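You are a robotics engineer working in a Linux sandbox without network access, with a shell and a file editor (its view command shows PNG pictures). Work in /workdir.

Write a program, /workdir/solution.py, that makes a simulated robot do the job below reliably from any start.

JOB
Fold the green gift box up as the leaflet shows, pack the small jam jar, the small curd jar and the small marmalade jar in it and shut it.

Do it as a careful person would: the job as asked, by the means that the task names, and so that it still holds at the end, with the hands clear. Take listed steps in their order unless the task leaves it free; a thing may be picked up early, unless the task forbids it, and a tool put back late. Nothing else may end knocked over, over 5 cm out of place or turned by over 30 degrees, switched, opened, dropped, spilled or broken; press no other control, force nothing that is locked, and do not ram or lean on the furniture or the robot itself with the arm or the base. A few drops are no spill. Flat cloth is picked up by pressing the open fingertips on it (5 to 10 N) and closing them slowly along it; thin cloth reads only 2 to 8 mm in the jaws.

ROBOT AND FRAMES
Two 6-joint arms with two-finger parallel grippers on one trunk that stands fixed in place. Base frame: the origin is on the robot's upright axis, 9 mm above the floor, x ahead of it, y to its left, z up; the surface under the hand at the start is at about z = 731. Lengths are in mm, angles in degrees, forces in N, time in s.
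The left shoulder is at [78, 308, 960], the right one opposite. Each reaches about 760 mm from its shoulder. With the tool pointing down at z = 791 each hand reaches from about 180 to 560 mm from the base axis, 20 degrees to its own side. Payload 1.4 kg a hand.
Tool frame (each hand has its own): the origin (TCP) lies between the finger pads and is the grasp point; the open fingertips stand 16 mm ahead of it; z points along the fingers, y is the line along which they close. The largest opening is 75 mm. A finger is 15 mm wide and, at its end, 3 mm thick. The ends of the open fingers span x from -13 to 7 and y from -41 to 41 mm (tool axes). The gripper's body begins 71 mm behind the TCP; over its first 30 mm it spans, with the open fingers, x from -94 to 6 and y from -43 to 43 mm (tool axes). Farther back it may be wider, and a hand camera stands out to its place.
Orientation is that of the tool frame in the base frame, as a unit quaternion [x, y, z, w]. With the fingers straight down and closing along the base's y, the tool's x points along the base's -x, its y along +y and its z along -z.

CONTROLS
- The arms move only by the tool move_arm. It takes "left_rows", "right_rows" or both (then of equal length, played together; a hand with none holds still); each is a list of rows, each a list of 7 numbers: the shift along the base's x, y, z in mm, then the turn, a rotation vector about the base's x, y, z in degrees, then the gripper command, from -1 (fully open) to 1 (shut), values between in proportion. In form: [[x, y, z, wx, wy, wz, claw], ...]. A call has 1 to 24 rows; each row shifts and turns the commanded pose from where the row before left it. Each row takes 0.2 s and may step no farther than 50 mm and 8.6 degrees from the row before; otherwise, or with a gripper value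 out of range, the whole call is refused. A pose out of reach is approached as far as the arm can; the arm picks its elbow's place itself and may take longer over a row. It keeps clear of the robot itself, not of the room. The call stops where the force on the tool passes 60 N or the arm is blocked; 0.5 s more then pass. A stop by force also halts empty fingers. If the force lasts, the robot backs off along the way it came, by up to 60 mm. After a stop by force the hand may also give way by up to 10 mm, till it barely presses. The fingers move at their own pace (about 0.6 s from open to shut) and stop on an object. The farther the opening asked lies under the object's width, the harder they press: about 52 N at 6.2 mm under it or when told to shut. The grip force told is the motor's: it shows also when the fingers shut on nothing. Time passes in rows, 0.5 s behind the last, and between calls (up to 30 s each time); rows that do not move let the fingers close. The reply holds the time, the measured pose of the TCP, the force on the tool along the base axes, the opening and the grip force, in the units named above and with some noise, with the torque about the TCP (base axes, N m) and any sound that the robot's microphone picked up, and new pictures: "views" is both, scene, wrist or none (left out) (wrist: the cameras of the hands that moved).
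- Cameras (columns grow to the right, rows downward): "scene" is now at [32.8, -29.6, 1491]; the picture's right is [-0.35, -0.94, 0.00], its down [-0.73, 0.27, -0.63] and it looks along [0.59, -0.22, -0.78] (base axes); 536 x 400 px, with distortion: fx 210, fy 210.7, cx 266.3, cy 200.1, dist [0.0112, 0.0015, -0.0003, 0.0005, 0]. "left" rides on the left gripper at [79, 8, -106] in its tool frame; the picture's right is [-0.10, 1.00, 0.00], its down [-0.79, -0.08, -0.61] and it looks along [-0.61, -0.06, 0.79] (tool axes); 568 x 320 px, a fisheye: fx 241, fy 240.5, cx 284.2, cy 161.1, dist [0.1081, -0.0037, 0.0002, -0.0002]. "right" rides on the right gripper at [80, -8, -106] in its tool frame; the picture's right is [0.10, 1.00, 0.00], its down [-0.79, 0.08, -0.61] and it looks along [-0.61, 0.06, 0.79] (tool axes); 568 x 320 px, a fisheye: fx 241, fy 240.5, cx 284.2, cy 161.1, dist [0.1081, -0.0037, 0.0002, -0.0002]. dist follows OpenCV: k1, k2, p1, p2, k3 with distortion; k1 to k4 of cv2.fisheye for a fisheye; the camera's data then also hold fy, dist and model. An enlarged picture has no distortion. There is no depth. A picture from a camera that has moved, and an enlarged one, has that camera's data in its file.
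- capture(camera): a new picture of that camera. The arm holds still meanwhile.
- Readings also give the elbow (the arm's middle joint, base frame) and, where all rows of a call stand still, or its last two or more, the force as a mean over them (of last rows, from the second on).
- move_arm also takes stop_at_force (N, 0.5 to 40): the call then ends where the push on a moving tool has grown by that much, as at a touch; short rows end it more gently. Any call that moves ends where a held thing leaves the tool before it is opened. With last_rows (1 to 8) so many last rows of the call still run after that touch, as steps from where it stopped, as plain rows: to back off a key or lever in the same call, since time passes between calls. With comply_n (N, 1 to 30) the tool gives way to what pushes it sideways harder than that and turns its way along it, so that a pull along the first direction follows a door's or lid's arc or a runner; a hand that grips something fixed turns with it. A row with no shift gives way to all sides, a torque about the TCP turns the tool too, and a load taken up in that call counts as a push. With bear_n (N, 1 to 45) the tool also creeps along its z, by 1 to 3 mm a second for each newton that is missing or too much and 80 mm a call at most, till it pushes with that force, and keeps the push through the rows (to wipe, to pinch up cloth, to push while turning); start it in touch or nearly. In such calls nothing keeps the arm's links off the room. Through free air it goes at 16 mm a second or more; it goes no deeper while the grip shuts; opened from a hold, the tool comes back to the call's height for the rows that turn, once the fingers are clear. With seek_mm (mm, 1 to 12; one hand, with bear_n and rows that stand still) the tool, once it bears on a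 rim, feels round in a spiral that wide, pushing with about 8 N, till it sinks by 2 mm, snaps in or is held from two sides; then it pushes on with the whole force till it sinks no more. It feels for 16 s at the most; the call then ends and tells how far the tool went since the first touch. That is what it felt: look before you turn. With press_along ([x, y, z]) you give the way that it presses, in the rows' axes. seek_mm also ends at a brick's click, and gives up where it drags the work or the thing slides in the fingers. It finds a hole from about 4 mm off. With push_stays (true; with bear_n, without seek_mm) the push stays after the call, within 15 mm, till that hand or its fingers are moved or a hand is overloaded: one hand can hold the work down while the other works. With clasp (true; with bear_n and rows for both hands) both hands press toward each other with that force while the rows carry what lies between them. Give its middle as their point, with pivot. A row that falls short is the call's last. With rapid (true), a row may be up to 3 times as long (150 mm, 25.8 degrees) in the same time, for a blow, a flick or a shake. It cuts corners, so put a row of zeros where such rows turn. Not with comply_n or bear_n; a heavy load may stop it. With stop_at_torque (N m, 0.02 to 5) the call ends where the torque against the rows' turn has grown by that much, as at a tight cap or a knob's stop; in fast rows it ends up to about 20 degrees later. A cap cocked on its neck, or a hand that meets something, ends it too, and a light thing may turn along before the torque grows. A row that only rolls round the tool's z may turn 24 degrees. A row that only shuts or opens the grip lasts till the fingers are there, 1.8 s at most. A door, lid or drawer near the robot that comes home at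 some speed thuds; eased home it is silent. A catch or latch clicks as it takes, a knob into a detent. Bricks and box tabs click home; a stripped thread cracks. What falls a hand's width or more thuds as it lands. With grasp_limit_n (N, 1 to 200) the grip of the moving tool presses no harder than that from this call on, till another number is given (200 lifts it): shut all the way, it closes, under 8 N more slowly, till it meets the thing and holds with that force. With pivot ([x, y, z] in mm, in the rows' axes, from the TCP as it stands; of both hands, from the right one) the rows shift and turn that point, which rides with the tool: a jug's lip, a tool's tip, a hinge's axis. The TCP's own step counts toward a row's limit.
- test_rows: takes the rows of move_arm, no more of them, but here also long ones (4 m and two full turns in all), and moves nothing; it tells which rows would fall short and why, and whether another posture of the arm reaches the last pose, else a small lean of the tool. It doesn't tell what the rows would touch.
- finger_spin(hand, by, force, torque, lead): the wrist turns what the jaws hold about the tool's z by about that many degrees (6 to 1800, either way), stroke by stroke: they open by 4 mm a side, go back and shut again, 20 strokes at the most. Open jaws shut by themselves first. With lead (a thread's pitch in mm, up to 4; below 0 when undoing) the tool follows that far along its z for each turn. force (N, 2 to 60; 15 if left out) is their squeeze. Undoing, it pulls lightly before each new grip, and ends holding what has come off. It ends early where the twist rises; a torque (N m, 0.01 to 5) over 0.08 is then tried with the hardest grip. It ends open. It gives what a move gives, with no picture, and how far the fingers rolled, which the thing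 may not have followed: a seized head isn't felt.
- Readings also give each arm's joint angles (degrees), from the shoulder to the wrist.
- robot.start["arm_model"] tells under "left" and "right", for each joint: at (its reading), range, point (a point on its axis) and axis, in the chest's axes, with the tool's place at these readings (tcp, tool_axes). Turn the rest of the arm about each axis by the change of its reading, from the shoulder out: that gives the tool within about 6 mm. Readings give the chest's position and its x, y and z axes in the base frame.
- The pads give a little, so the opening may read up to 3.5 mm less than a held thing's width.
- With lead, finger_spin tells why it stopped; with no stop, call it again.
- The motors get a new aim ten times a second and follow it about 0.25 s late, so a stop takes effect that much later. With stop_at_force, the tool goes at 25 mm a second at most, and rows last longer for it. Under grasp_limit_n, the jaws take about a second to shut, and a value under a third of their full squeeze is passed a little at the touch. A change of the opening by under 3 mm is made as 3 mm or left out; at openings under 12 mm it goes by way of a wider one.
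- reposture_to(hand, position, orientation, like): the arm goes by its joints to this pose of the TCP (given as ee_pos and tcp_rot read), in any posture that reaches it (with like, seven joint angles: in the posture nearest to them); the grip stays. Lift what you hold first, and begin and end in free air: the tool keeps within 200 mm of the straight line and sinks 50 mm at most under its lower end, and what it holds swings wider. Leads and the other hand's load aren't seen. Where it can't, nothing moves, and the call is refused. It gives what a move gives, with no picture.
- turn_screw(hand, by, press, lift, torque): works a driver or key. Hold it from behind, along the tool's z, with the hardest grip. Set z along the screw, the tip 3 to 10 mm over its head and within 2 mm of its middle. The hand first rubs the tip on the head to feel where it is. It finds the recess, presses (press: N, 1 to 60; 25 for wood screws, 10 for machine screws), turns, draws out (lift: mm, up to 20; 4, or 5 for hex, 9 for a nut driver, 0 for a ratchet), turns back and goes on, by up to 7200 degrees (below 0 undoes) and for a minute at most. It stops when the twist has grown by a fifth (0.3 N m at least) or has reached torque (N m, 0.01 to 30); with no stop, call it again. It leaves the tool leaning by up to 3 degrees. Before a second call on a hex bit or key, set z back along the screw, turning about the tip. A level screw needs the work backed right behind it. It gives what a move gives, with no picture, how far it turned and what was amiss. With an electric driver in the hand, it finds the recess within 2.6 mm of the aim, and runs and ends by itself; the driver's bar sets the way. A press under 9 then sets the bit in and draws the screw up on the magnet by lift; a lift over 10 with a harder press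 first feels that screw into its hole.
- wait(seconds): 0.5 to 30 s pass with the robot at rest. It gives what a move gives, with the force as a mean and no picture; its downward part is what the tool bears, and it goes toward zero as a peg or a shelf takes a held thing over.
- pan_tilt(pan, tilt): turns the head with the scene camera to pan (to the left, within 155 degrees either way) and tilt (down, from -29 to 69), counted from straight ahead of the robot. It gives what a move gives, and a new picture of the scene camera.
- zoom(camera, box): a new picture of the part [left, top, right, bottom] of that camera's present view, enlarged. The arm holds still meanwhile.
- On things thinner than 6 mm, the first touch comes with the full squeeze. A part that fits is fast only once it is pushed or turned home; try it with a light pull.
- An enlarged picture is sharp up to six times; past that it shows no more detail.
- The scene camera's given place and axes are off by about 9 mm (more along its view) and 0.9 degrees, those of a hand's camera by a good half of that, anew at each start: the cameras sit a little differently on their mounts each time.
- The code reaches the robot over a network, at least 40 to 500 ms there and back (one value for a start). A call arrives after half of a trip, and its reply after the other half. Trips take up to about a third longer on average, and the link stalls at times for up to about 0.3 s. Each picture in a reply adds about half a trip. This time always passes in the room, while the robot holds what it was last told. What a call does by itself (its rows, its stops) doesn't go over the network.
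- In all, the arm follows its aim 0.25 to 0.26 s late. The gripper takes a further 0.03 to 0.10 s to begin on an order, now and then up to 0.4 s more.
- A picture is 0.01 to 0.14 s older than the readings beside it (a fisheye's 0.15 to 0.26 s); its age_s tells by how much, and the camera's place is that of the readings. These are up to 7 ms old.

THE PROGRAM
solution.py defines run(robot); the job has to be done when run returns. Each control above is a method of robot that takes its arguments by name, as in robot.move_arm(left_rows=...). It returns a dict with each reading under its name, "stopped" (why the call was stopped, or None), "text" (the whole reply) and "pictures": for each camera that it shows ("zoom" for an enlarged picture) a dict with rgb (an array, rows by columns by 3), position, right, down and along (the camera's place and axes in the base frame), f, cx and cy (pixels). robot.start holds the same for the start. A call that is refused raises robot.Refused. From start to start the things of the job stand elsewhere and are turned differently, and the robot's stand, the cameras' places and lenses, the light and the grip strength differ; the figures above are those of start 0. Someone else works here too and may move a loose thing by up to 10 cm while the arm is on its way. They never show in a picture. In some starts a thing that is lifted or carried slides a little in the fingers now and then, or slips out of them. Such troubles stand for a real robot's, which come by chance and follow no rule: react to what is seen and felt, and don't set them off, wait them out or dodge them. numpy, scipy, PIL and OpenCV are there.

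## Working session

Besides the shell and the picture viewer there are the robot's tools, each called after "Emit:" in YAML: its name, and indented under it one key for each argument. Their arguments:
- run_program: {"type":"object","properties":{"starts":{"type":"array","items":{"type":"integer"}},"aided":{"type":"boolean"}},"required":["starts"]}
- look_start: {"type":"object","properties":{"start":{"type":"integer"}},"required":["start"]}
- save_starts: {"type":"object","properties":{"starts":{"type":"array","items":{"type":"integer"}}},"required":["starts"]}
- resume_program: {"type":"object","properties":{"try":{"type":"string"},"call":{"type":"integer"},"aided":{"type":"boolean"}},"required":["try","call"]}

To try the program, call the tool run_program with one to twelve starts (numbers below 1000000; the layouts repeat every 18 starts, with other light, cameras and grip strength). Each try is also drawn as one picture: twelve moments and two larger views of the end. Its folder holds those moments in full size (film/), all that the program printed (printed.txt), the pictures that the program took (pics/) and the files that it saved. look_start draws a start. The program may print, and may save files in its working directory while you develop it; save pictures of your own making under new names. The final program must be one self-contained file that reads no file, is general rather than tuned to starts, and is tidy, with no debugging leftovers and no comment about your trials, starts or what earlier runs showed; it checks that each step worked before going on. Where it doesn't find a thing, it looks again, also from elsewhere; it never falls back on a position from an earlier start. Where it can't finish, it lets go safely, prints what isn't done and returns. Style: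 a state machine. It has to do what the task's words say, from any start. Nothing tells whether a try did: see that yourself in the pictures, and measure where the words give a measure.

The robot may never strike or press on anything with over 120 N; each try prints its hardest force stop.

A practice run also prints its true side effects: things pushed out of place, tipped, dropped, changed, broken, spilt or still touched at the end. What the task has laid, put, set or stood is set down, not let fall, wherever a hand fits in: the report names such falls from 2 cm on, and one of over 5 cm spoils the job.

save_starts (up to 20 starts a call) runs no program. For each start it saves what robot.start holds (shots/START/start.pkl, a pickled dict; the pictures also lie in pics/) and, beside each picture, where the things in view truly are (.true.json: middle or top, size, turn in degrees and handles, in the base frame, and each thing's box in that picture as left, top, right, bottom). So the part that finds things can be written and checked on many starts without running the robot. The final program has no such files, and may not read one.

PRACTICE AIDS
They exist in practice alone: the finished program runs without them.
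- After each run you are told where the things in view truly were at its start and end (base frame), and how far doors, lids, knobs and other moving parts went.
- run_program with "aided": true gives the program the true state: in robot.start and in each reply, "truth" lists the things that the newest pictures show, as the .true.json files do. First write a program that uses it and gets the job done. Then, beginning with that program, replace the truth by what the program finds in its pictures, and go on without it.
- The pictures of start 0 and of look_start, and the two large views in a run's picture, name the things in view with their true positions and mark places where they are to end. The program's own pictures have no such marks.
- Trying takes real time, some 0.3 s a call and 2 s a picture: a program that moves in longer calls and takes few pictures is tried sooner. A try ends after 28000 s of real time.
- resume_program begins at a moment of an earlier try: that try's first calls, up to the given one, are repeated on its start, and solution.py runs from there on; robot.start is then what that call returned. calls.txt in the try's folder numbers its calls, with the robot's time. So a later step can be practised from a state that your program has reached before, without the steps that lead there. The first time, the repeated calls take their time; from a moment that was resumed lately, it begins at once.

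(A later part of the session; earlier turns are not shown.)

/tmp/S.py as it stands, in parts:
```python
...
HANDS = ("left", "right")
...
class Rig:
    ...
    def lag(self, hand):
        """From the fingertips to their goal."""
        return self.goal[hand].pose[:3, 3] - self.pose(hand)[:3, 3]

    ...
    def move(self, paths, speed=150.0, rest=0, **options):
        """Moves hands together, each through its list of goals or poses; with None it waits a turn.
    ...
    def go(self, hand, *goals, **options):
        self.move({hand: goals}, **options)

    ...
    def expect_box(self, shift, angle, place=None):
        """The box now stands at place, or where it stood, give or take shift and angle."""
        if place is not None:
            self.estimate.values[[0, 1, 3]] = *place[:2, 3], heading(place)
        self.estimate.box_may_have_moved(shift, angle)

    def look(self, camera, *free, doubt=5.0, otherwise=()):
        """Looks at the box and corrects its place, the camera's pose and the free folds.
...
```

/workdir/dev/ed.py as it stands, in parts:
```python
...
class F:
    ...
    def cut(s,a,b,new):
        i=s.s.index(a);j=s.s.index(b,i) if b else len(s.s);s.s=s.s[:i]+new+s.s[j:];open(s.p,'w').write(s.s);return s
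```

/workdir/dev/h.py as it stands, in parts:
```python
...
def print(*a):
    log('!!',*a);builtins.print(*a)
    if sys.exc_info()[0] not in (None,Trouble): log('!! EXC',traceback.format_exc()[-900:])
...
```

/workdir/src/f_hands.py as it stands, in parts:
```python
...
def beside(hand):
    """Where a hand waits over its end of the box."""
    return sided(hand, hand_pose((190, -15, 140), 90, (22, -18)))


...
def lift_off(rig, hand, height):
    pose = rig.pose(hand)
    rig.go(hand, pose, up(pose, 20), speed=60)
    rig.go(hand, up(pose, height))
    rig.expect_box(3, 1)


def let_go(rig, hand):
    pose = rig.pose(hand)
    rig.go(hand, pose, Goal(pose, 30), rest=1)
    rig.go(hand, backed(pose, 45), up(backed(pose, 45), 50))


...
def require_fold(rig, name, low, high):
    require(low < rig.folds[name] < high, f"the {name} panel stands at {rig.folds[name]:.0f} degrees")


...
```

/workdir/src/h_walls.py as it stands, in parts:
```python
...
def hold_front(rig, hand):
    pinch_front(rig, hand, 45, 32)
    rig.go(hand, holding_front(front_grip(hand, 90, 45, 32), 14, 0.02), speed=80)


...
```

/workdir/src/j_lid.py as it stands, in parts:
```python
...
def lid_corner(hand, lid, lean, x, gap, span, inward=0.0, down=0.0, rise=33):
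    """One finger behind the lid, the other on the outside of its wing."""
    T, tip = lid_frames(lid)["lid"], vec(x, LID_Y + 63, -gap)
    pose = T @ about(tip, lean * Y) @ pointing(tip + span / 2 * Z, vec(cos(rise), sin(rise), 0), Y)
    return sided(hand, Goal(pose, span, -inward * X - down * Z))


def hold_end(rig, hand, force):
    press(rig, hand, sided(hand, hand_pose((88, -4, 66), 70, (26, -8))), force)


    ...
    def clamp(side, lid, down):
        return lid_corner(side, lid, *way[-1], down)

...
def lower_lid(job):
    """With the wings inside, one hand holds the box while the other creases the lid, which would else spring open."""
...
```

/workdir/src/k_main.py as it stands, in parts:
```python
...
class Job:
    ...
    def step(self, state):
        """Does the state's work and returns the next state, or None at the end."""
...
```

```bash
cd /workdir && cat src/j_lid.py src/k_main.py
```

```text
# ---------------------------------------------------------------- leaflet step 6: wings and flap

def lid_frames(lid, **folds):
    return panel_frames({"back": 89, "lid": lid, **{name.replace("_", " "): angle for name, angle in folds.items()}})


def fold_wings(job):
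    """Both wings are pinched; each is folded in turn while the other steadies the lid."""
    rig = job.rig

    def grip(hand, angle, skew=0, back=0):
        T = lid_frames(rig.folds["lid"], right_wing=angle)["right wing"] @ about(vec(WING_X + 38, 0, 1.5), -skew * Y)
        return sided(hand, backed(T @ pointing((WING_X + 24, LID_Y + 58, 1.5), vec(cos(25), sin(25), 0), X), back))

    def reach(hand, back=0):
        angle = rig.folds[f"{hand} wing"]
        return grip(hand, angle, max(0, 35 - angle), back)

    rig.travel({hand: beside(hand) for hand in HANDS})
    rig.move({hand: [Goal(reach(hand, 65), 56)] for hand in HANDS})
    for hand in HANDS:
        rig.look(hand, "lid", doubt=4)
    rig.move({hand: [reach(hand), Goal(grip(hand, 35), 0)] for hand in HANDS}, speed=100, rest=3)
    turns = {"left": (60, 85, 112, 112, 85, 58, 55, 55, 58), "right": (35, 35, 35, 35, 60, 85, 112, 112, 85)}
    for hand in HANDS:
        require_card(rig, hand)
    rig.move({hand: [Goal(grip(hand, angle), push=-2 * Z) for angle in turns[hand]] for hand in HANDS}, speed=100)
    rig.move({hand: [grip(hand, 57), Goal(grip(hand, 55), 36), None, grip(hand, 55, back=75)] for hand in HANDS},
             speed=100)
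    rig.folds.update({f"{hand} wing": 55 for hand in HANDS})
    rig.expect_box(6, 2)
    for hand in HANDS:
        rig.look(hand, "lid", f"{hand} wing")
        require_fold(rig, f"{hand} wing", 35, 95)


def fold_flap(job):
    """The flap is folded far over, and the lid pulled upright by it."""
    rig, hand, other = job.rig, "right", "left"

    def grip(lid, angle, skew=0, back=0):
        T = lid_frames(lid, flap=angle)["flap"] @ about(vec(0, END_Y - 12, 1.5), skew * X)
        return backed(T @ pointing((40, END_Y - 24, 1.5), vec(sin(42), cos(42), 0), X), back)

    rig.travel({side: beside(side) for side in HANDS})
    press(rig, other, sided(other, hand_pose((87, -14, 66), 25, (18, -12))), 18)
    lid, flap = rig.folds["lid"], rig.folds["flap"]
    skew = 30 - lid - flap
    rig.go(hand, Goal(grip(lid, flap, skew + 25, 110), 50), grip(lid, flap, skew, 60))
    rig.look(hand, "lid", "flap", doubt=4)
    lid, flap = rig.folds["lid"], rig.folds["flap"]
    rig.go(hand, grip(lid, flap, skew), Goal(grip(lid - 10, flap + skew + 10), 0), speed=100, rest=3)
    require_card(rig, hand)
    rig.go(hand, grip(-52, 100), grip(-60, 128), speed=100, rest=1)
    rig.go(hand, *[grip(*step) for step in ((-52, 100), (-35, 68), (-10, 64), (16, 58), (2, 62))],
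           Goal(grip(2, 62), 36), None, grip(2, 62, 0, 40), up(grip(2, 62, -15, 40), 35), speed=100)
    rig.folds.update(lid=-8, flap=65)
    lift_off(rig, other, 60)
    rig.move({side: [beside(side)] for side in HANDS})
    rig.look(hand, "lid", "flap", doubt=6)
    require_fold(rig, "flap", 45, 100)


# ---------------------------------------------------------------- leaflet step 7: the lid

LID_PLACES = [dict(lid=38, flap=62), dict(lid=56, flap=52), dict(lid=72, flap=103), dict(lid=81, flap=98),
              dict(lid=91, flap=88)]


def look_at_lid(rig, hand):
    """Seen from low beside the box, the lid stands out against what is behind it."""
    rig.travel({side: beside(side) for side in HANDS})
    rig.travel({hand: Goal(sided(hand, hand_pose((150, -25, 40), 90, (66, -20))), FULL_OPENING)})
    rig.look(hand, "lid", "flap", doubt=6, otherwise=LID_PLACES)
    rig.travel({hand: beside(hand)})


def lid_corner(hand, lid, lean, x, gap, span, inward=0.0, down=0.0, rise=33):
    """One finger behind the lid, the other on the outside of its wing."""
    T, tip = lid_frames(lid)["lid"], vec(x, LID_Y + 63, -gap)
    pose = T @ about(tip, lean * Y) @ pointing(tip + span / 2 * Z, vec(cos(rise), sin(rise), 0), Y)
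    return sided(hand, Goal(pose, span, -inward * X - down * Z))


def hold_end(rig, hand, force):
    press(rig, hand, sided(hand, hand_pose((88, -4, 66), 70, (26, -8))), force)


def lead_wings_in(rig, hand, other):
    """Each hand folds a wing far over, so that its spring clamps the lid, and both lead the wings into the box.

    The other hand then lets go.
    """
    way = ((0, 125, 13, 46), (5, 68, 9, 46, 2), (8, 52, 5, 36, 2), (8, 50, 0, 25, 1.5))

    def clamp(side, lid, down):
        return lid_corner(side, lid, *way[-1], down)

    hold_front(rig, hand)
    for side in (other, hand):
        rig.go(side, beside(side), lid_corner(side, rig.folds["lid"], -2, 165, 11, 46))
        rig.look(side, "lid", f"{side} wing", doubt=4)
        rig.go(side, *[lid_corner(side, rig.folds["lid"], *step) for step in way], clamp(side, 2, 2), speed=80)
        rig.folds.update({f"{side} wing": 148, "lid": 0})
        if side == other:
            let_go(rig, hand)
    rig.move({side: [clamp(side, lid, 3) for lid in np.linspace(2, 56, 5)] for side in HANDS}, speed=80)
    rig.go(other, *[lid_corner(other, 50, 20, *step[1:4]) for step in way[-2::-1]], beside(other), speed=80)
    rig.folds.update({f"{other} wing": 88, "lid": 45})
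    rig.expect_box(10, 3)
    rig.look(other, "lid", f"{other} wing", doubt=6)
    require_fold(rig, f"{other} wing", 80, 110)


def lower_lid(job):
    """With the wings inside, one hand holds the box while the other creases the lid, which would else spring open."""
    rig, hand, other = job.rig, "right", "left"

    def over_lid(lid):
        return [(lid, 45, 140, 33, 70, 0, 0, 28), (lid, 50, 70, 9, 70, 0, 0, 28)]

    if wings_inside(rig) and rig.folds["lid"] > 28:
        return
    rig.travel({side: beside(side) for side in HANDS})
    if wings_inside(rig):
        way_in = over_lid(rig.folds["lid"] - 5)
    else:
        lead_wings_in(rig, hand, other)
        way_in = [(50, 20, 56, 2, 38, 1, 2.5), (50, 45, 60, 3, 62, 0, 2.5)]
    hold_end(rig, other, 16)
    creasing = [(56, 55, 60, 3, 70, 0, 3, 28), (78, 55, 60, 3, 70, 0, job.choice((4, 5, 7)), 22)]
    rig.go(hand, *[lid_corner(hand, *step) for step in way_in + creasing], speed=80, rest=2)
    rig.go(hand, *[lid_corner(hand, *step) for step in ((52, 55, 62, 7, 70, 0, 0, 25), *over_lid(42)[::-1])],
           beside(hand), speed=80)
    rig.folds.update({f"{hand} wing": 88, "lid": 40})
    rig.look(hand, "lid", "flap", f"{hand} wing", doubt=6)
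    lift_off(rig, other, 60)
    require(wings_inside(rig), "a wing has stayed outside")
    require_fold(rig, "lid", 28, 100)


def astride_flap(lid, flap, reach, behind, closing=0.0, folding=0.0, span=None):
    """One finger behind the flap's crease, the other on the flap or, with a span, level in front of it."""
    frames = lid_frames(lid, flap=flap)
    rear = carry(frames["lid"], (28, FLAP_Y - behind, -2))
    fore = rear - span * vec(0, cos(6), sin(6)) if span else carry(frames["flap"], (28, FLAP_Y + reach, -1))
    rear[2] = max(rear[2], fore[2] - 10)
    across = unit(fore - rear)
    wrist = vec(0.5, 0, 1) - across * across[2]
    return Goal(pointing((rear + fore) / 2, wrist, X), min(FULL_OPENING, np.linalg.norm(fore - rear)),
                closing * frames["lid"][:3, 2] + folding * (frames["flap"][:3, 2] - 0.2 * X))


def raise_lid(rig, hand):
    """Lifts the lid by a finger under its flap, so that the flap's edge will pass over the front wall."""
    def under(lid, x, gap, force=0.0):
        T = lid_frames(lid, flap=rig.folds["flap"])["flap"]
        return Goal(hand_pose(carry(T, (x, FLAP_Y + 26, BOARD + gap)), 90, (58, -12)), 0, -force * T[:3, 2])

    lid = rig.folds["lid"]
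    rig.go(hand, under(lid, 125, -5), under(lid, 95, 14))
    rig.go(hand, under(lid, 62, 16), under(36, 62, 10, 1.5), None, under(46, 62, 16), under(46, 125, 5), speed=60)
    rig.folds["lid"] = 47


def flap_edge(rig):
    return carry(panel_frames(rig.folds)["flap"], (0, END_Y, BOARD / 2))


def is_tucked(rig):
    _, y, z = flap_edge(rig)
    return y > -HALF_Y - 10 and z < WALL - 8


def tuck_flap(job):
    """While the other hand holds the box, the flap is squeezed toward the lid and led down inside the front wall."""
    rig, hand, other = job.rig, "right", "left"
    if is_tucked(rig):
        return
    rig.travel({side: beside(side) for side in HANDS})
    hold_end(rig, other, 26)
    hold = rig.goal[other]

    def work(*steps):
        for goal in itertools.starmap(astride_flap, steps):
            rig.move({hand: [goal], other: [hold._replace(push=hold.push - 0.7 * goal.push[1] * Y)]}, speed=60, rest=2)

    if rig.folds["lid"] > 52:
        raise_lid(rig, hand)
    above = up(astride_flap(rig.folds["lid"], rig.folds["flap"], 45, 34).pose, 25)
    rig.go(hand, Goal(shifted(above, 100, 0, 0), 70), above)
    rig.look(hand, "lid", "flap")
    lid, flap = rig.folds["lid"], rig.folds["flap"]
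    low = max(lid, 40)
    work((lid, flap, 45, 34), (low, 82, 45, 40, 0, 1), (low + 1, 102, 45, 45, 0.5, 2.5), (low + 2, 122, 45, 45, 2.5, 4.5))
    rig.folds.update(lid=low + 11, flap=110)
    rig.glance(hand, "lid", "flap")
    require(flap_edge(rig)[1] > -HALF_Y, "the flap wouldn't pass inside the front wall")
    work((60, 120, 45, 45, 4, 4.5), (76, 100, 0, 40, 4, 0, 58), (90, 90, 0, 40, 5, 0, 68), (91, 90, 0, 40, 10, 0, 68))
    rig.go(hand, Goal(rig.pose(hand), FULL_OPENING))
    for side in (hand, other):
        lift_off(rig, side, 80)
    rig.folds.update(LID_PLACES[-1])
    look_at_lid(rig, hand)
    require(is_tucked(rig), "the flap has stayed outside")


def press_lid(job):
    rig, hand = job.rig, "right"
    home = hand_pose((0, -38, WALL + 2), 90, (10, -10))
    rig.travel({hand: Goal(up(home, 75), 0)})
    rig.go(hand, Goal(home, push=-2 * Z), speed=30)
    rig.go(hand, Goal(home, push=-job.choice((14, 20, 26)) * Z), speed=40, rest=5)
    lift_off(rig, hand, 75)
    look_at_lid(rig, hand)
    require_fold(rig, "lid", 86, 100)


# ---------------------------------------------------------------- the state machine

def survey(job):
    """Finds the blank and the table, and chooses where to fold."""
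    rig = job.rig
    rig.overview = rig.picture("scene", "pan_tilt", pan=job.choice((0, 25, -25)), tilt=58)
    rig.expect_box(0, 0, frame(450 * X))
    search_box(rig, "scene", [rig.folds])
    picture, (x, y) = rig.picture("scene"), rig.box[:2, 3]
    rig.travel({hand: aside(rig, hand, np.clip(x - 130, 290, 380), np.clip(170 + side * y, 0, 420), -25)
                for hand, side in zip(HANDS, (1, -1))})
    for hand in HANDS:
        rig.look(hand)
    job.table = Table(picture, rig.head_camera(picture), rig.box)
    job.plan = make_plan(job.table, rig.box)


def step_back(job):
    search_box(job.rig, "scene", job.shapes)
    require_fold(job.rig, "lid", 76, 105)


def recover(job):
    """Finds the box again after a mishap, from another camera at each try."""
    if job.plan:
        search_box(job.rig, job.choice(("scene", *HANDS)), job.shapes + [job.rig.folds])
        if wings_inside(job.rig):
            look_at_lid(job.rig, "right")
    job.failures[State.RECOVER] = 0


class State(Enum):
    SURVEY = "find the blank"
    CLEAR = "stand the jars aside"
    PLACE = "slide the blank within reach"
    EDGES = "lift the blank's edges off the table"
    FRONT = "raise the front wall"
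    BACK = "raise the back wall"
    TURN = "turn the box to the front"
    EARS = "fold the ears in"
    SIDES = "raise the side walls"
    LEFT_ROLL = "roll the left side wall in"
    RIGHT_ROLL = "roll the right side wall in"
    PACK = "pack the jars"
    WINGS = "fold the lid's wings"
    FLAP = "fold the tuck flap"
    LID = "lower the lid with its wings inside"
    TUCK = "tuck the flap in"
    SHUT = "press the lid home"
    CHECK = "see that the lid stays shut"
    RECOVER = "find the box again"


class Step(NamedTuple):
    """A state's work, the earlier states to go over when it fails, and the folds that it changes, in their order."""
    work: Callable
    rests_on: tuple = ()
    stages: list = []


def ears(wall, angle):
    return {f"{hand} {wall} ear": angle for hand in HANDS}


def roll_stages(hand):
    return [{"back": 84}, *(dict(zip(side_panels(hand), angles)) for angles in ((50, 45, 60), (90, 92, 88)))]


STEPS = {
    State.SURVEY: Step(survey),
    State.CLEAR: Step(clear_jars),
    State.PLACE: Step(place_blank, (State.CLEAR,)),
    State.EDGES: Step(lift_edges, (State.CLEAR, State.PLACE), [{"front": 18}, {"flap": 18}]),
    State.FRONT: Step(raise_front, (State.EDGES,), [{"front": 45}, {"front": 86, **ears("front", -35)}]),
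    State.BACK: Step(raise_back, (State.EDGES,), [{"back": 38}, {"back": 82, "lid": -32, **ears("back", -35)}]),
    State.TURN: Step(turn_box),
    State.EARS: Step(fold_ears, (State.TURN,), [{"right front ear": 85}, {"right back ear": 85},
                                                {"left front ear": 85, "front": 66}, {"left back ear": 85, "back": 60}]),
    State.SIDES: Step(raise_sides, (State.TURN,), [{"front": 80}, {"right outer": 37}, {"left outer": 37}]),
    State.LEFT_ROLL: Step(roll_left_side, (State.TURN, State.SIDES), roll_stages("left")),
    State.RIGHT_ROLL: Step(roll_right_side, (State.TURN, State.SIDES), roll_stages("right")),
    State.PACK: Step(pack_jars, (State.TURN,)),
    State.WINGS: Step(fold_wings, (State.TURN,), [{"left wing": 55}, {"right wing": 55}]),
    State.FLAP: Step(fold_flap, (State.TURN,), [{"flap": 65}, {"lid": -10}]),
    State.LID: Step(lower_lid, (State.TURN,), [{"left wing": 88}, {"right wing": 88}, {"lid": 18}, LID_PLACES[0]]),
    State.TUCK: Step(tuck_flap, (State.LID,), LID_PLACES),
    State.SHUT: Step(press_lid, (State.LID, State.TUCK), LID_PLACES),
    State.CHECK: Step(step_back, (State.LID, State.TUCK, State.SHUT), LID_PLACES),
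    State.RECOVER: Step(recover),
}
TRIES = 4


class Job:
    """Runs the states in their order. When one fails, the hands let go, the box is found again and it starts over."""

    def __init__(self, rig):
        self.rig = rig
        self.table = self.plan = self.state = None
        self.shapes = []
        self.filled = set()
        self.done = {State.RECOVER}
        self.failures = Counter()

    def choice(self, ways):
        """Another of the ways for each new try at a state."""
        return ways[self.failures[self.state] % len(ways)]

    def to_do(self):
        return [state for state in State if state not in self.done]

    def release(self):
        """Takes the load off both hands, opens them and draws them clear."""
        rig = self.rig
        for hand in HANDS:
            pose, opening = rig.pose(hand), min(FULL_OPENING, rig.width(hand) + 14)
            for goal in (pose, Goal(pose, opening), backed(pose, 50), up(backed(pose, 50), 70)):
                with contextlib.suppress(Trouble):
                    rig.go(hand, goal, speed=100, grasp_limit_n=200)

    def step(self, state):
        """Does the state's work and returns the next state, or None at the end."""
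        self.state, step = state, STEPS[state]
        if state is not State.RECOVER:
            self.shapes = list(itertools.accumulate(step.stages, operator.or_, initial=dict(self.rig.folds)))
        try:
            step.work(self)
        except (Trouble, ValueError, cv2.error) as trouble:
            print(f"Trying to {state.value}: {trouble}.")
            self.release()
            self.failures[state] += 1
            if self.failures[state] == TRIES:
                return None
            self.done -= set(step.rests_on)
            return State.RECOVER
        self.done.add(state)
        return next(iter(self.to_do()), None)


def run(robot):
    job, state = Job(Rig(robot)), State.SURVEY
    while state:
        state = job.step(state)
    left = "; ".join(state.value for state in job.to_do())
    print(f"Not done: {left}." if left else "The box is folded, packed and shut.")
```

```bash
cd /workdir && cat dev/lg.sh dev/c.sh; dev/lg.sh 129_start63 LID 40; ls runs/129_start63 runs/129_start63/film | head -40
```

```text
#!/bin/bash
# lg.sh RUN FROMSTATE [n]
d=$(ls -d /workdir/runs/$1* | head -1); sed -n "/STATE.* $2 /,\$p" $d/log.txt | grep -v ' m release' | sed -E 's/\[ +/[/g; s/ +/ /g' | cut -c1-200 | head -${3:-60}
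#!/bin/bash
sed -E 's/ +/ /g; s/\[ /[/g; s/ (rbe|lfe|lbe|rfe|ro|lo|rt|lt|ri|li|front|back)=(8[0-9]|9[0-9])( |$)/\3/g;s/ (rbe|lfe|lbe|rfe|ro|lo|rt|lt|ri|li|front|back)=(8[0-9]|9[0-9])( |$)/\3/g' | grep -v release | cut -c1-${1:-170}
STATE 433 LID box 424 4 -89 rw=55 lw=53 rt=94 lt=94 ro=90 rfe=89 lo=90 ri=85 lfe=89 li=86 rbe=90
 434 m lower_lid L[-190 -16 140] lag[0 1 0] F[0 0 0] w0.0 R[191 -16 140] lag[-1 1 0] F[-1 0 -1] w35.9
 435 m pinch_front R[47 -52 84] lag[-2 -1 0] F[-1 0 -2] w35.9
 436 look pinch_front r #72 156/172 err[4.1 1.9] 0.3 front=90/90
 J 437 jam[0 -1 22] cur[-51 -14 22] mar[49 -15 22]
 437 m pinch_front R[43 -48 46] lag[2 -4 -6] F[-1 0 -4] w35.9
 J 438 jam[0 -1 22] cur[-50 -14 22] mar[49 -21 22]
 438 m pinch_front R[42 -47 45] lag[3 -4 -6] F[-1 0 -4] w2.5
 439 m hold_front R[44 -48 44] lag[1 -4 -4] F[0 0 -15] w2.5
 440 m lead_wings_in L[-164 63 130] lag[0 -1 -3] F[0 0 0] w46.7
 441 look lead_wings_in l #73 120/132 err[0.1 -1.3] 0.2 lid=-17/-18 lw=52/53
 J 442 jam[-1 -1 22] cur[-50 -14 22] mar[48 -20 22]
 442 m lead_wings_in L[-52 44 124] lag[0 -3 3] F[0 -2 -2] w24.8
 J 443 jam[0 -1 22] cur[-50 -14 22] mar[48 -21 22]
 443 m let_go R[44 -47 45] lag[0 -1 -2] F[1 0 0] w30.6
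 444 m let_go R[70 -49 132] lag[-1 0 -1] F[0 0 1] w30.6
 J 445 jam[0 -1 22] cur[-50 -13 22] mar[48 -21 22]
 446 m lead_wings_in R[167 45 129] lag[-2 -1 -1] F[-2 2 0] w45.5
 447 look lead_wings_in r #74 144/154 err[5.3 2.6] -0.7 lid=-4/-4 rw=54/54
 J 448 jam[0 -2 22] cur[-51 -15 22] mar[50 -21 22]
 448 m lead_wings_in R[55 42 120] lag[-3 -1 7] F[-3 1 -1] w25.1
 J 449 jam[1 -1 22] cur[-51 -14 22] mar[52 -20 22]
 449 m lead_wings_in L[-52 -6 87] lag[0 1 4] F[2 1 -2] w24.6 R[55 -7 82] lag[-3 2 10] F[-3 0 -1] w25.1
 J 450 jam[0 -34 14]18 cur[-53 -35 14]18 mar[53 -33 14]18
 450 m lead_wings_in L[-190 -12 143] lag[0 -3 -3] F[0 0 0] w45.5
 J 451 jam[0 -34 14]18 cur[-53 -33 14]18 mar[53 -34 14]18
 451 LOST lead_wings_in #75 [(8, 223), (7, 228)] box 373 150 -125 t18 lw=112 lid=5 flap=66 lt=94 lbe=90 li=86 lo=90 back=90 lfe=89 front=90 rbe=90
!! Trying to lower the lid with its wings inside: the box doesn't look as it should.
 J 452 jam[0 -34 14]18 cur[-53 -34 14]18 mar[52 -34 12]18
 J 453 jam[0 -34 14]15 cur[-52 -34 16]15 mar[54 -33 14]15
 J 454 jam[15 -37 14]27 cur[-63 -29 2]30 mar[60 -35 26]33
 J 455 jam[11 29 22]95 cur[-57 29 20]5 mar[57 29 20]5
 ! 455 heard: thud, thud
 J 456 jam[14 29 22]95 cur[-57 29 20]5 mar[57 29 20]5
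STATE 459 RECOVER box 138 223 -26 t5 
 J 460 jam[14 29 22]94 cur[-57 29 22]4 mar[57 29 20]4
 460 m search_box L[-438 -170 241] lag[0 0 -1] F[0 0 -1] w59.6 R[444 -189 241] lag[-2 -1 -1] F[0 0 1] w38.9
!! Trying to find the box again: the box isn't in view.
 J 467 jam[14 29 22]94 cur[-57 29 22]4 mar[57 29 22]4
STATE 467 RECOVER box 138 223 -26 t4 
runs/129_start63:
calls.txt
film
film.png
log.txt
looks.pkl
pics
printed.txt
solution.py
states.pkl

runs/129_start63/film:
00_0s.png
01_24s.png
02_76s.png
03_112s.png
04_177s.png
05_248s.png
06_395s.png
07_548s.png
08_684s.png
09_803s.png
10_988s.png
11_1070s.png
```

```bash
cd /workdir && dev/lg.sh 129_start68 LID 32
```

```text
STATE 452 LID box 413 17 -83 rw=54 lw=53 rt=94 lt=94 ro=90 rfe=89 lo=90 lfe=89 ri=86 li=85 rbe=90
 453 m lower_lid L[-190 -17 139] lag[0 2 1] F[0 0 1] w0.0 R[191 -15 140] lag[-1 0 0] F[0 0 0] w36.1
 454 m pinch_front R[44 -53 83] lag[1 1 1] F[0 0 -1] w36.1
 455 look pinch_front r #81 102/119 err[-0.2 -6.6] -2.3 front=90/90
 456 m pinch_front R[44 -53 39] lag[1 1 0] F[0 0 -1] w36.1
 J 457 jam[4 22 24] cur[-46 6 24] mar[47 4 24]
 457 m pinch_front R[44 -53 38] lag[1 1 2] F[0 0 -1] w2.5
 458 m hold_front R[45 -54 35] lag[0 3 4] F[1 0 -12] w2.5
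 459 m lead_wings_in L[-164 54 129] lag[0 -1 -1] F[0 0 0] w46.0
 460 look lead_wings_in l #82 125/146 err[1.2 -7.3] -2.2 lid=-10/-10 lw=53/53
 J 461 jam[3 21 24] cur[-46 5 24] mar[47 4 24]
 461 m lead_wings_in L[-52 43 126] lag[0 -2 1] F[2 0 -2] w25.1
 J 462 jam[3 22 24] cur[-46 6 24] mar[47 5 24]
 462 m let_go R[44 -56 36] lag[2 1 -1] F[0 0 0] w30.6
 J 463 jam[3 22 24] cur[-46 5 24] mar[47 5 24]
 463 m let_go R[69 -54 125] lag[0 0 0] F[0 0 1] w30.6
 J 464 jam[4 21 24] cur[-47 6 24] mar[48 3 24]
 465 m lead_wings_in R[163 44 127] lag[1 -1 1] F[1 0 0] w45.4
 466 look lead_wings_in r #83 140/164 err[2.5 -3. ] -2.3 lid=-3/-3 rw=53/54
 J 467 jam[5 21 24] cur[-49 4 24] mar[52 4 24]
 467 m lead_wings_in R[52 40 122] lag[-1 0 5] F[-1 0 -1] w24.7
 J 468 jam[7 22 24] cur[-49 4 24] mar[54 5 24]
 468 m lead_wings_in L[-52 -8 88] lag[0 2 4] F[2 0 -3] w24.9 R[54 -7 82] lag[-3 1 10] F[-3 0 -1] w24.5
 J 469 jam[21 -31 20]7 cur[-36 -31 22]7 mar[63 -31 16]7
 469 m lead_wings_in L[-189 -13 142] lag[-1 -2 -2] F[-1 -1 1] w45.4
 470 LOST lead_wings_in #84 [(16, 244), (12, 196)] box 314 163 -110 t7 lw=94 lid=3 flap=59 lt=94 lbe=90 li=85 lo=90 back=90 lfe=90 rw=62 rbe=90
!! Trying to lower the lid with its wings inside: the box doesn't look as it should.
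 J 472 jam[19 -29 22]2 cur[-37 -29 22]2 mar[63 -29 22]2
 J 473 jam[20 -29 24] cur[-37 -28 24] mar[63 -28 24]
STATE 478 RECOVER box 315 164 -110 flap=59 lw=93 lid=3 rw=62 lt=94 rt=94 rbe=90 li=85 lo=90 lbe=90 lfe=90
 479 m search_box L[-443 -127 240] lag[0 2 0] F[0 0 0] w59.5 R[434 -199 240] lag[1 1 0] F[0 0 2] w38.6
 481 LOST search_box #86 [(61, 231), (40, 278), (29, 320), (42, 301), (59, 390), (61, 210), (59, 251)] box 315 164 -110 lw=93 lt=94 lfe=90 flap=59 lo=90 li=85 lbe=90 front=90 lid=3 back=90 rw=62
```

```bash
cd /workdir && cat dev/peek.py; cat dev/mk.sh; cat dev/h.py; sed -n 446,453p runs/129_start63/calls.txt | cut -c1-200
```

```text
import numpy as np,cv2
def run(robot):
    T={};ims=[]
    for c in ('left','right','scene'):
        r=robot.capture(camera=c)
        T.update({t['name']:t for t in r.get('truth',[])})
        if c!='scene': ims.append(cv2.resize(r['pictures'][c]['rgb'],(795,448)))
    b=T['green gift box']['box'] if 'box' in T['green gift box'] else None
    p=r['pictures']['scene'];d=np.array(T['green gift box']['centre'])+(0,0,40)-p['position'];u=p['cx']+p['f']*(d@p['right'])/(d@p['along']);v=p['cy']+p['f']*(d@p['down'])/(d@p['along'])
    z=robot.zoom(camera='scene',box=[int(u-50),int(v-37),int(u+50),int(v+38)])['pictures']['zoom']['rgb']
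    cv2.imwrite('/workdir/view/m.png',np.hstack([np.vstack(ims),cv2.resize(z,(896,672)).tolist()+[[[0,0,0]]*896]*224]).astype(np.uint8)[...,::-1])
    print(T['green gift box']['tilt'],{k[15:]:round(t['now']) for k,t in T.items() if 'now' in t})
#!/bin/bash
# mk.sh "args of develop"  |  mk.sh final
cd /workdir
if [ "$1" = final ]; then cat src/[a-k]_*.py > solution.py; else cat src/[a-k]_*.py dev/h.py $2 > solution.py; echo "def run(robot): develop(robot,$1)" >> solution.py; [ -n "$3" ] && cat $3 >> solution.py; fi; python3 -m py_compile solution.py


import pickle, copy, os, sys, builtins, traceback, time
np.set_printoptions(precision=1,suppress=True,linewidth=200)
LOG=open('log.txt','w')
def log(*a): builtins.print(*a,file=LOG,flush=True)
def print(*a):
    log('!!',*a);builtins.print(*a)
    if sys.exc_info()[0] not in (None,Trouble): log('!! EXC',traceback.format_exc()[-900:])
def tname(n): return n.replace('green gift box','').strip().replace('wall top','top').replace(' wall','').replace('lid wing','wing').replace('tuck ','')
SHORT=lambda n:''.join(w[0] for w in n.split()) if ' ' in n else n
TRACE={}
class Dev(Rig):
    def __init__(s,robot):
        s.n=0;s.T={};s.fresh={};Rig.__init__(s,robot);s.take(robot.start)
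    def take(s,r):
        if r.get('truth'): s.fresh={tname(t['name']):t for t in r['truth']};s.T.update(s.fresh)
    def call(s,control,**a):
        s.n+=1;r=Rig.call(s,control,**a);s.take(r)
        odd=[l for l in r['text'].split('\n') if not l.startswith(('time_s','left_','right_','chest','head','left joints','right joints')) and control=='move_arm' and 'so far' not in l]
        odd+=[l for l in r['text'].split('\n') if any(w in l for w in ('click','sound','heard','thud')) and l not in odd]
        if odd or r.get('stopped'): log('  !',s.n,' | '.join(odd)[:160] or r.get('stopped'))
        return r
    def tr(s,cam='left'):
        s.call('capture',camera=cam);log('      >',s.n,s.state())
    def force(s,h):
        q=joints_for(h,s.reading(h));return np.linalg.lstsq(tip_levers(h,q)[0]@s.box[:3,:3]/STIFFNESS[:,None],joints_for(h,s.aim[h])-q,rcond=None)[0]
    def who(s):
        f=sys._getframe(2)
        while f.f_code.co_name in('go','move','travel','settle','work'): f=f.f_back
        return f.f_code.co_name
    def move(s,paths,**a):
        try: Rig.move(s,paths,**a)
        finally: log(f'   {s.n} m {s.who()}',*[f"{h[0].upper()}{s.pose(h)[:3,3].round().astype(int)} lag{s.lag(h).round().astype(int)} F{s.force(h).round().astype(int)} w{s.width(h):.1f}" for h in paths if s.goal[h]])
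        if s.who() in TRACE: s.tr(TRACE[s.who()])
    def state(s):
        b=s.T.get('')
        return '' if not b else f"box {b['centre'][0]:.0f} {b['centre'][1]:.0f} {b['yaw']:.0f}"+(f" t{b['tilt']} " if b.get('tilt') else ' ')+' '.join(f"{SHORT(k)}={t['now']:.0f}" for k,t in s.fresh.items() if abs(t.get('now',0))>1.5)
    def look(s,camera,*free,**a):
        k=len(LOOKS);who=s.who()
        try: f=Rig.look(s,camera,*free,**a)
        except Trouble: log(f'  {s.n} LOST {who} #{k}',[L['out'][2:4] for L in LOOKS[k:]],s.state());raise
        b=s.T.get('');e=f"err{s.box[:2,3]-b['centre'][:2]} {wrap(heading(s.box)-b['yaw']):.1f}" if b else f'{s.box[:2,3].round()} {heading(s.box):.0f}'
        log(f'  {s.n} look {who} {camera[0]} #{k} {f.fitting}/{f.sought} {e}',*[f"{SHORT(k)}={s.folds[k]:.0f}"+(f"/{s.fresh[k]['now']:.0f}" if k in s.fresh else '') for k in s.folds if k in free or k in s.fresh and abs(s.fresh[k].get('now',0)-s.folds[k])>7])
        return f
LOOKS=[];_fit_box=fit_box
def fit_box(picture,camera,folds,free,prior):
    out=_fit_box(picture,camera,folds,free,prior)
    if not hasattr(picture,'small'): picture.small={**picture.__dict__,'rgb':np.clip(picture.rgb,0,255).astype(np.uint8)}
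    LOOKS.append(dict(pic=picture.small,camera=camera,folds=dict(folds),free=list(free),prior=prior,out=tuple(out)));return out
def pack(job):
    d={k:v for k,v in job.rig.__dict__.items() if k not in('robot','reply')}
    d['estimate']=dict(d['estimate'].__dict__);d['overview']={**d['overview'].__dict__,'rgb':None};d['goal']={h:g and tuple(g) for h,g in d['goal'].items()}
    return copy.deepcopy((d,job.table and job.table.__dict__,job.plan and tuple(job.plan),job.filled))
def obj(C,d): o=C.__new__(C);o.__dict__.update(d);return o
def unpack(robot,S):
    d,t,p,f=S;r=obj(Dev,d);r.estimate=obj(Estimate,d['estimate']);r.overview=obj(Picture,d['overview']);r.goal={h:g and Goal(*g) for h,g in d['goal'].items()}
    r.robot=robot;r.reply=robot.start;job=Job(r);job.table=obj(Table,t);job.plan=Plan(*p);job.filled=set(f);return job
def develop(robot,resume=None,until=None,most=99,at=None):
    if resume:
        name,S=pickle.load(open(f'/workdir/runs/{resume[0]}/states.pkl','rb'))[resume[1]];job,state=unpack(robot,S),State[at or name];job.done|=set(list(State)[:list(State).index(state)])
    else: job,state=Job(Dev(robot)),State.SURVEY
    states={};r=job.rig;t0=time.process_time();job.states=states
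    try:
        while state and sum(job.failures.values())<most:
            states[r.n]=state.name,pack(job);log('STATE',r.n,state.name,r.state(),*[f"{k[6:9]}{[round(x) for x in t['centre']]}{t['tilt'] or ''}" for k,t in r.T.items() if 'jar' in k and state.name in('CLEAR','PLACE','PACK','WINGS')])
            if state.name=='CLEAR': log('  plan',*[f'{p[:2,3]} {heading(p):.0f}' for p in job.plan],'table',round(np.linalg.norm(job.table.frame[:3,3])),round(heading(job.table.frame)),np.round(job.table.ends),np.round(job.table.leaflet or 0))
            if state.name==until: break
            state=job.step(state)
    except Exception: print(traceback.format_exc()[-600:])
    finally:
        pickle.dump(states,open('states.pkl','wb'));pickle.dump(LOOKS,open('looks.pkl','wb'));log('END',r.n,state,r.state(),f'cpu {time.process_time()-t0:.0f}')
    return job
446 990.0 s move_arm
447 990.8 s capture
448 995.6 s move_arm
449 998.4 s move_arm
450 1002.9 s move_arm
451 1003.8 s capture
452 1011.3 s move_arm
453 1012.8 s move_arm
```

```bash
cd /workdir && cp dev/peek.py solution.py
```

```text
(no output)
```

Emit:
resume_program:
  try: "129_start63"
  call: 449
  aided: true

```text
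start 63: the program ran to its end; ended at 1001 s after 4 calls; force stops 0; side effects: preserves box lid is still touched; preserves box right dust is still touched; preserves box left dust is still touched; preserves box left roll is still touched; picture: runs/130_start63/film.png
truly, at the start (base frame, mm): green gift box middle [476.0, -100.0, 748.0], turned -149.0 degrees; small jam jar middle [593.0, 214.0, 766.0], turned -138.0 degrees; green gift box inside top [478.0, -104.0, 749.0], turned -149.0 degrees; small curd jar middle [416.0, 123.0, 766.0], turned -156.0 degrees; small marmalade jar middle [462.0, -362.0, 766.0], turned 13.0 degrees; green gift box right wall top middle [339.0, -183.0, 748.0], turned to -0.0 degrees (shut 90.0, open 0.0); green gift box right inner wall middle [310.0, -200.0, 748.0], turned to -0.0 degrees (shut 90.0, open 0.0); green gift box right outer wall middle [369.0, -165.0, 748.0], turned to -0.0 degrees (shut 90.0, open 0.0); green gift box right back ear middle [421.0, -228.0, 748.0], turned to 0.0 degrees (shut 90.0, open 0.0); green gift box right lid wing middle [471.0, -295.0, 748.0], turned to 0.0 degrees (shut 90.0, open 0.0); green gift box right front ear middle [337.0, -88.0, 748.0], turned to -0.0 degrees (shut 90.0, open 0.0); green gift box front wall middle [433.0, -29.0, 748.0], turned to 0.0 degrees (shut 90.0, open 0.0); green gift box back wall middle [519.0, -171.0, 748.0], turned to -0.0 degrees (shut 90.0, open 0.0); green gift box lid middle [561.0, -241.0, 748.0], turned to -0.0 degrees (shut 90.0, open 0.0); green gift box left front ear middle [530.0, 28.0, 748.0], turned to -0.0 degrees (shut 90.0, open 0.0); green gift box tuck flap middle [601.0, -308.0, 748.0], turned to -0.0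 degrees (shut 90.0, open 0.0)
truly, at the end (base frame, mm): green gift box middle [394.0, 30.0, 748.0], turned -90.0 degrees; small jam jar middle [393.0, 29.0, 769.0], turned 142.0 degrees; green gift box inside top [398.0, 30.0, 749.0], turned -90.0 degrees; small curd jar middle [380.0, 81.0, 769.0], turned 142.0 degrees; small marmalade jar middle [373.0, -22.0, 769.0], turned 110.0 degrees; green gift box left lid wing middle [408.0, 91.0, 846.0], turned to 159.5 degrees (shut 90.0, open 0.0); green gift box right lid wing middle [396.0, -49.0, 837.0], turned to 97.5 degrees (shut 90.0, open 0.0); green gift box right wall top middle [394.0, -60.0, 811.0], turned to 94.4 degrees (shut 90.0, open 0.0); green gift box lid middle [414.0, 30.0, 851.0], turned to 35.2 degrees (shut 90.0, open 0.0); green gift box left wall top middle [394.0, 120.0, 811.0], turned to 93.6 degrees (shut 90.0, open 0.0); green gift box right outer wall middle [394.0, -63.0, 780.0], turned to 89.6 degrees (shut 90.0, open 0.0); green gift box right inner wall middle [394.0, -56.0, 780.0], turned to 84.9 degrees (shut 90.0, open 0.0); green gift box right front ear middle [364.0, -60.0, 778.0], turned to 89.5 degrees (shut 90.0, open 0.0); green gift box left inner wall middle [394.0, 116.0, 780.0], turned to 85.8 degrees (shut 90.0, open 0.0); green gift box back wall middle [445.0, 30.0, 780.0], turned to 91.2 degrees (shut 90.0, open 0.0); green gift box tuck flap middle [358.0, 30.0, 884.0], turned to 67.9 degrees (shut 90.0, open 0.0)
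truly, parts that move: green gift box right wall top turns from 90 (shut) to 0 (open) degrees: -0 at the start, -0 to 99 on the way, 94.4 at the end; green gift box right inner wall turns from 90 (shut) to 0 (open) degrees: -0 at the start, -0 to 103.5 on the way, 84.9 at the end; green gift box right outer wall turns from 90 (shut) to 0 (open) degrees: -0 at the start, -0.1 to 90.4 on the way, 89.6 at the end; green gift box right back ear turns from 90 (shut) to 0 (open) degrees: 0 at the start, -78.3 to 171.9 on the way, 89.5 at the end; green gift box right lid wing turns from 90 (shut) to 0 (open) degrees: 0 at the start, 0 to 123 on the way, 97.5 at the end; green gift box right front ear turns from 90 (shut) to 0 (open) degrees: -0 at the start, -77.6 to 172 on the way, 89.5 at the end; green gift box front wall turns from 90 (shut) to 0 (open) degrees: 0 at the start, 0 to 161.2 on the way, 89.4 at the end; green gift box back wall turns from 90 (shut) to 0 (open) degrees: -0 at the start, -0 to 161.4 on the way, 91.2 at the end
0 {'left lid wing': 160, 'right lid wing': 98, 'right wall top': 94, 'lid': 35, 'right back ear': 90, 'left wall top': 94, 'right outer wall': 90, 'right inner wall': 85, 'right front ear': 90, 'left inner wall': 86, 'back wall': 91, 'tuck flap': 68}
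```

View /workdir/view/m.png

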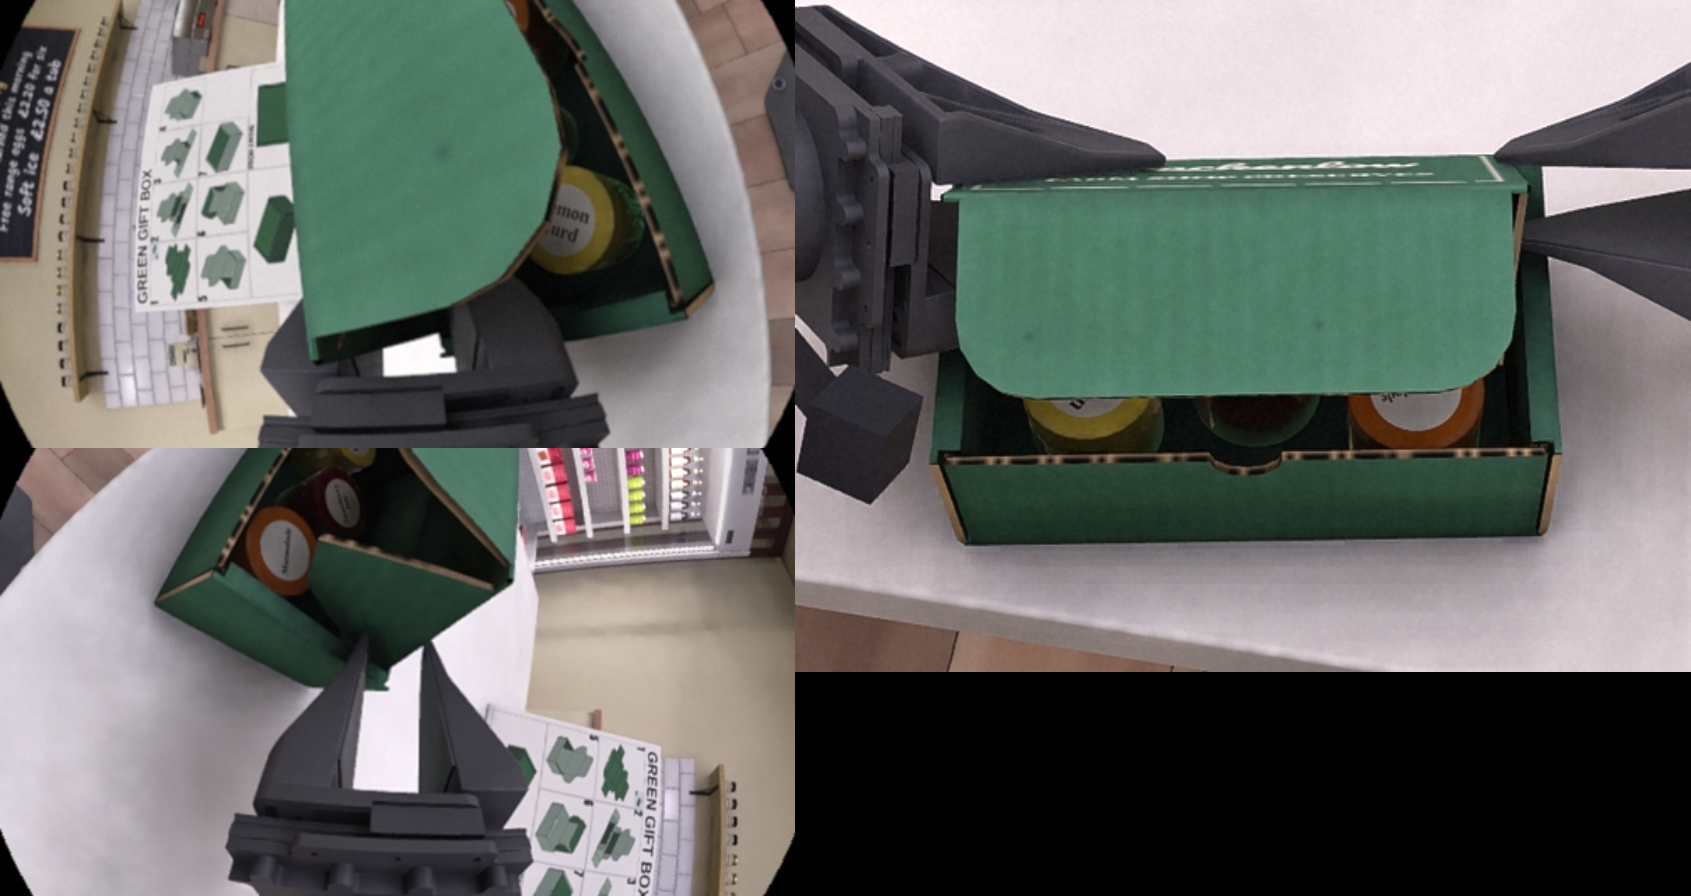

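```bash
cd /workdir && cat dev/ed.py dev/xj.py; cat > /tmp/e.py <<'EOF'
import sys; sys.path.insert(0,'dev'); from ed import F
F('j_').cut('def lead_wings_in(rig, hand, other):','def lower_lid(job):','''WAY_OVER_WING = ((0, 125, 13, 46), (5, 68, 9, 46, 2), (8, 52, 5, 36, 2), (8, 50, 0, 25, 1.5))


def clamping(hand, lid, down):
    return lid_corner(hand, lid, *WAY_OVER_WING[-1], down)


def clamp_wing(rig, hand):
    """Folds a wing so far over that its spring clamps the lid between the fingers."""
    rig.go(hand, beside(hand), lid_corner(hand, rig.folds["lid"], -2, 165, 11, 46))
    rig.look(hand, "lid", f"{hand} wing", doubt=4)
    rig.go(hand, *[lid_corner(hand, rig.folds["lid"], *step) for step in WAY_OVER_WING], clamping(hand, 2, 2), speed=80)
    rig.folds.update({f"{hand} wing": 148, "lid": 0})


def unclamp_wing(rig, hand, lid, lean):
    rig.go(hand, *[lid_corner(hand, lid, lean, *step[1:4]) for step in WAY_OVER_WING[-2::-1]], beside(hand), speed=80)
    rig.folds.update({f"{hand} wing": 85, "lid": lid - 5})
    rig.look(hand, "lid", f"{hand} wing", doubt=6)


def lead_wings_in(rig, hand, other):
    """Both hands clamp their wings and lead them into the box; the other hand then lets go.

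    The wing that is clamped last is softened first, since it would else shove the box into the first clamp.
    """
    if rig.folds[f"{hand} wing"] < 70:
        hold_end(rig, other, 16)
        clamp_wing(rig, hand)
        unclamp_wing(rig, hand, 0, 5)
        lift_off(rig, other, 60)
        rig.go(other, beside(other))
    hold_front(rig, hand)
    clamp_wing(rig, other)
    let_go(rig, hand)
    clamp_wing(rig, hand)
    rig.expect_box(8, 2)
    rig.look(hand, "lid")
    print(rig.lag(hand), rig.lag(other))
    rig.move({side: [clamping(side, lid, 3) for lid in np.linspace(2, 56, 5)] for side in HANDS}, speed=80)
    rig.expect_box(10, 3)
    unclamp_wing(rig, other, 50, 20)
    require_fold(rig, f"{other} wing", 80, 110)


''')
EOF
python3 /tmp/e.py; grep -n "def lower_lid" -B3 -A3 src/j_lid.py; dev/mk.sh "resume=('129_start63',433),most=1" dev/xj.py
```

```text
import os
class F:
    def __init__(s,n): s.p=[f'/workdir/src/{f}' for f in os.listdir('/workdir/src') if f.startswith(n)][0] if '/' not in n else n;s.s=open(s.p).read()
    def rep(s,a,b):
        assert a in s.s,a
        s.s=s.s.replace(a,b);open(s.p,'w').write(s.s);return s
    def cut(s,a,b,new):
        i=s.s.index(a);j=s.s.index(b,i) if b else len(s.s);s.s=s.s[:i]+new+s.s[j:];open(s.p,'w').write(s.s);return s

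_take=Dev.take
def take(s,r):
    _take(s,r);b=s.T.get('')
    if r.get('truth') and b:
        B=inverse(frame((*b['centre'][:2],b['centre'][2]-1.5),turn(b['yaw']*Z)))
        j=[f"{k[6:9]}{carry(B,t['centre']).round().astype(int)}{t['tilt'] or ''}" for k,t in s.fresh.items() if 'jar' in k and abs(carry(B,t['centre'])[0])<120]
        if j and j!=getattr(s,'lastj',0): log('     J',s.n,*j);s.lastj=j
Dev.take=take
133-    require_fold(rig, f"{other} wing", 80, 110)
134-
135-
136:def lower_lid(job):
137-    """With the wings inside, one hand holds the box while the other creases the lid, which would else spring open."""
138-    rig, hand, other = job.rig, "right", "left"
139-
```

Emit:
resume_program:
  try: "129_start63"
  call: 433
  aided: true

```text
start 63: the program ran to its end; ended at 1083 s after 46 calls; force stops 0; side effects: none; picture: runs/131_start63/film.png
truly, at the start (base frame, mm): green gift box middle [476.0, -100.0, 748.0], turned -149.0 degrees; small jam jar middle [593.0, 214.0, 766.0], turned -138.0 degrees; green gift box inside top [478.0, -104.0, 749.0], turned -149.0 degrees; small curd jar middle [416.0, 123.0, 766.0], turned -156.0 degrees; small marmalade jar middle [462.0, -362.0, 766.0], turned 13.0 degrees; green gift box right wall top middle [339.0, -183.0, 748.0], turned to -0.0 degrees (shut 90.0, open 0.0); green gift box right inner wall middle [310.0, -200.0, 748.0], turned to -0.0 degrees (shut 90.0, open 0.0); green gift box right outer wall middle [369.0, -165.0, 748.0], turned to -0.0 degrees (shut 90.0, open 0.0); green gift box right back ear middle [421.0, -228.0, 748.0], turned to 0.0 degrees (shut 90.0, open 0.0); green gift box right lid wing middle [471.0, -295.0, 748.0], turned to 0.0 degrees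 (shut 90.0, open 0.0); green gift box right front ear middle [337.0, -88.0, 748.0], turned to -0.0 degrees (shut 90.0, open 0.0); green gift box front wall middle [433.0, -29.0, 748.0], turned to 0.0 degrees (shut 90.0, open 0.0); green gift box back wall middle [519.0, -171.0, 748.0], turned to -0.0 degrees (shut 90.0, open 0.0); green gift box lid middle [561.0, -241.0, 748.0], turned to -0.0 degrees (shut 90.0, open 0.0); green gift box left front ear middle [530.0, 28.0, 748.0], turned to -0.0 degrees (shut 90.0, open 0.0); green gift box tuck flap middle [601.0, -308.0, 748.0], turned to -0.0 degrees (shut 90.0, open 0.0)
truly, at the end (base frame, mm): green gift box middle [365.0, 23.0, 748.0], turned -116.0 degrees; small jam jar middle [366.0, 24.0, 769.0], turned 117.0 degrees; green gift box inside top [369.0, 21.0, 749.0], turned -116.0 degrees; small curd jar middle [375.0, 76.0, 769.0], turned 116.0 degrees; small marmalade jar middle [333.0, -15.0, 769.0], turned 84.0 degrees; green gift box left lid wing middle [421.0, 88.0, 857.0], turned to 88.8 degrees (shut 90.0, open 0.0); green gift box tuck flap middle [376.0, 18.0, 917.0], turned to 67.7 degrees (shut 90.0, open 0.0); green gift box left wall top middle [404.0, 105.0, 811.0], turned to 93.6 degrees (shut 90.0, open 0.0); green gift box lid middle [406.0, 4.0, 860.0], turned to 7.0 degrees (shut 90.0, open 0.0); green gift box left outer wall middle [406.0, 108.0, 780.0], turned to 89.6 degrees (shut 90.0, open 0.0); green gift box left front ear middle [378.0, 117.0, 778.0], turned to 89.4 degrees (shut 90.0, open 0.0); green gift box left inner wall middle [403.0, 101.0, 780.0], turned to 85.7 degrees (shut 90.0, open 0.0); green gift box front wall middle [319.0, 45.0, 779.0], turned to 89.5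 degrees (shut 90.0, open 0.0); green gift box back wall middle [412.0, 1.0, 780.0], turned to 90.3 degrees (shut 90.0, open 0.0); green gift box right lid wing middle [349.0, -63.0, 857.0], turned to 81.5 degrees (shut 90.0, open 0.0); green gift box right wall top middle [326.0, -58.0, 811.0], turned to 94.4 degrees (shut 90.0, open 0.0)
truly, parts that move: green gift box right wall top turns from 90 (shut) to 0 (open) degrees: -0 at the start, -0 to 99 on the way, 94.4 at the end; green gift box right inner wall turns from 90 (shut) to 0 (open) degrees: -0 at the start, -0 to 103.5 on the way, 85 at the end; green gift box right outer wall turns from 90 (shut) to 0 (open) degrees: -0 at the start, -0.1 to 90.4 on the way, 89.6 at the end; green gift box right back ear turns from 90 (shut) to 0 (open) degrees: 0 at the start, -78.3 to 171.9 on the way, 89.5 at the end; green gift box right lid wing turns from 90 (shut) to 0 (open) degrees: 0 at the start, 0 to 145.2 on the way, 81.5 at the end; green gift box right front ear turns from 90 (shut) to 0 (open) degrees: -0 at the start, -77.6 to 172 on the way, 89.5 at the end; green gift box front wall turns from 90 (shut) to 0 (open) degrees: 0 at the start, 0 to 161.2 on the way, 89.5 at the end; green gift box back wall turns from 90 (shut) to 0 (open) degrees: -0 at the start, -0 to 161.4 on the way, 90.3 at the end
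[-8.1 -8.4  2.3] [-6.9 -8.2  5.7]
Trying to lower the lid with its wings inside: the box doesn't look as it should.
```

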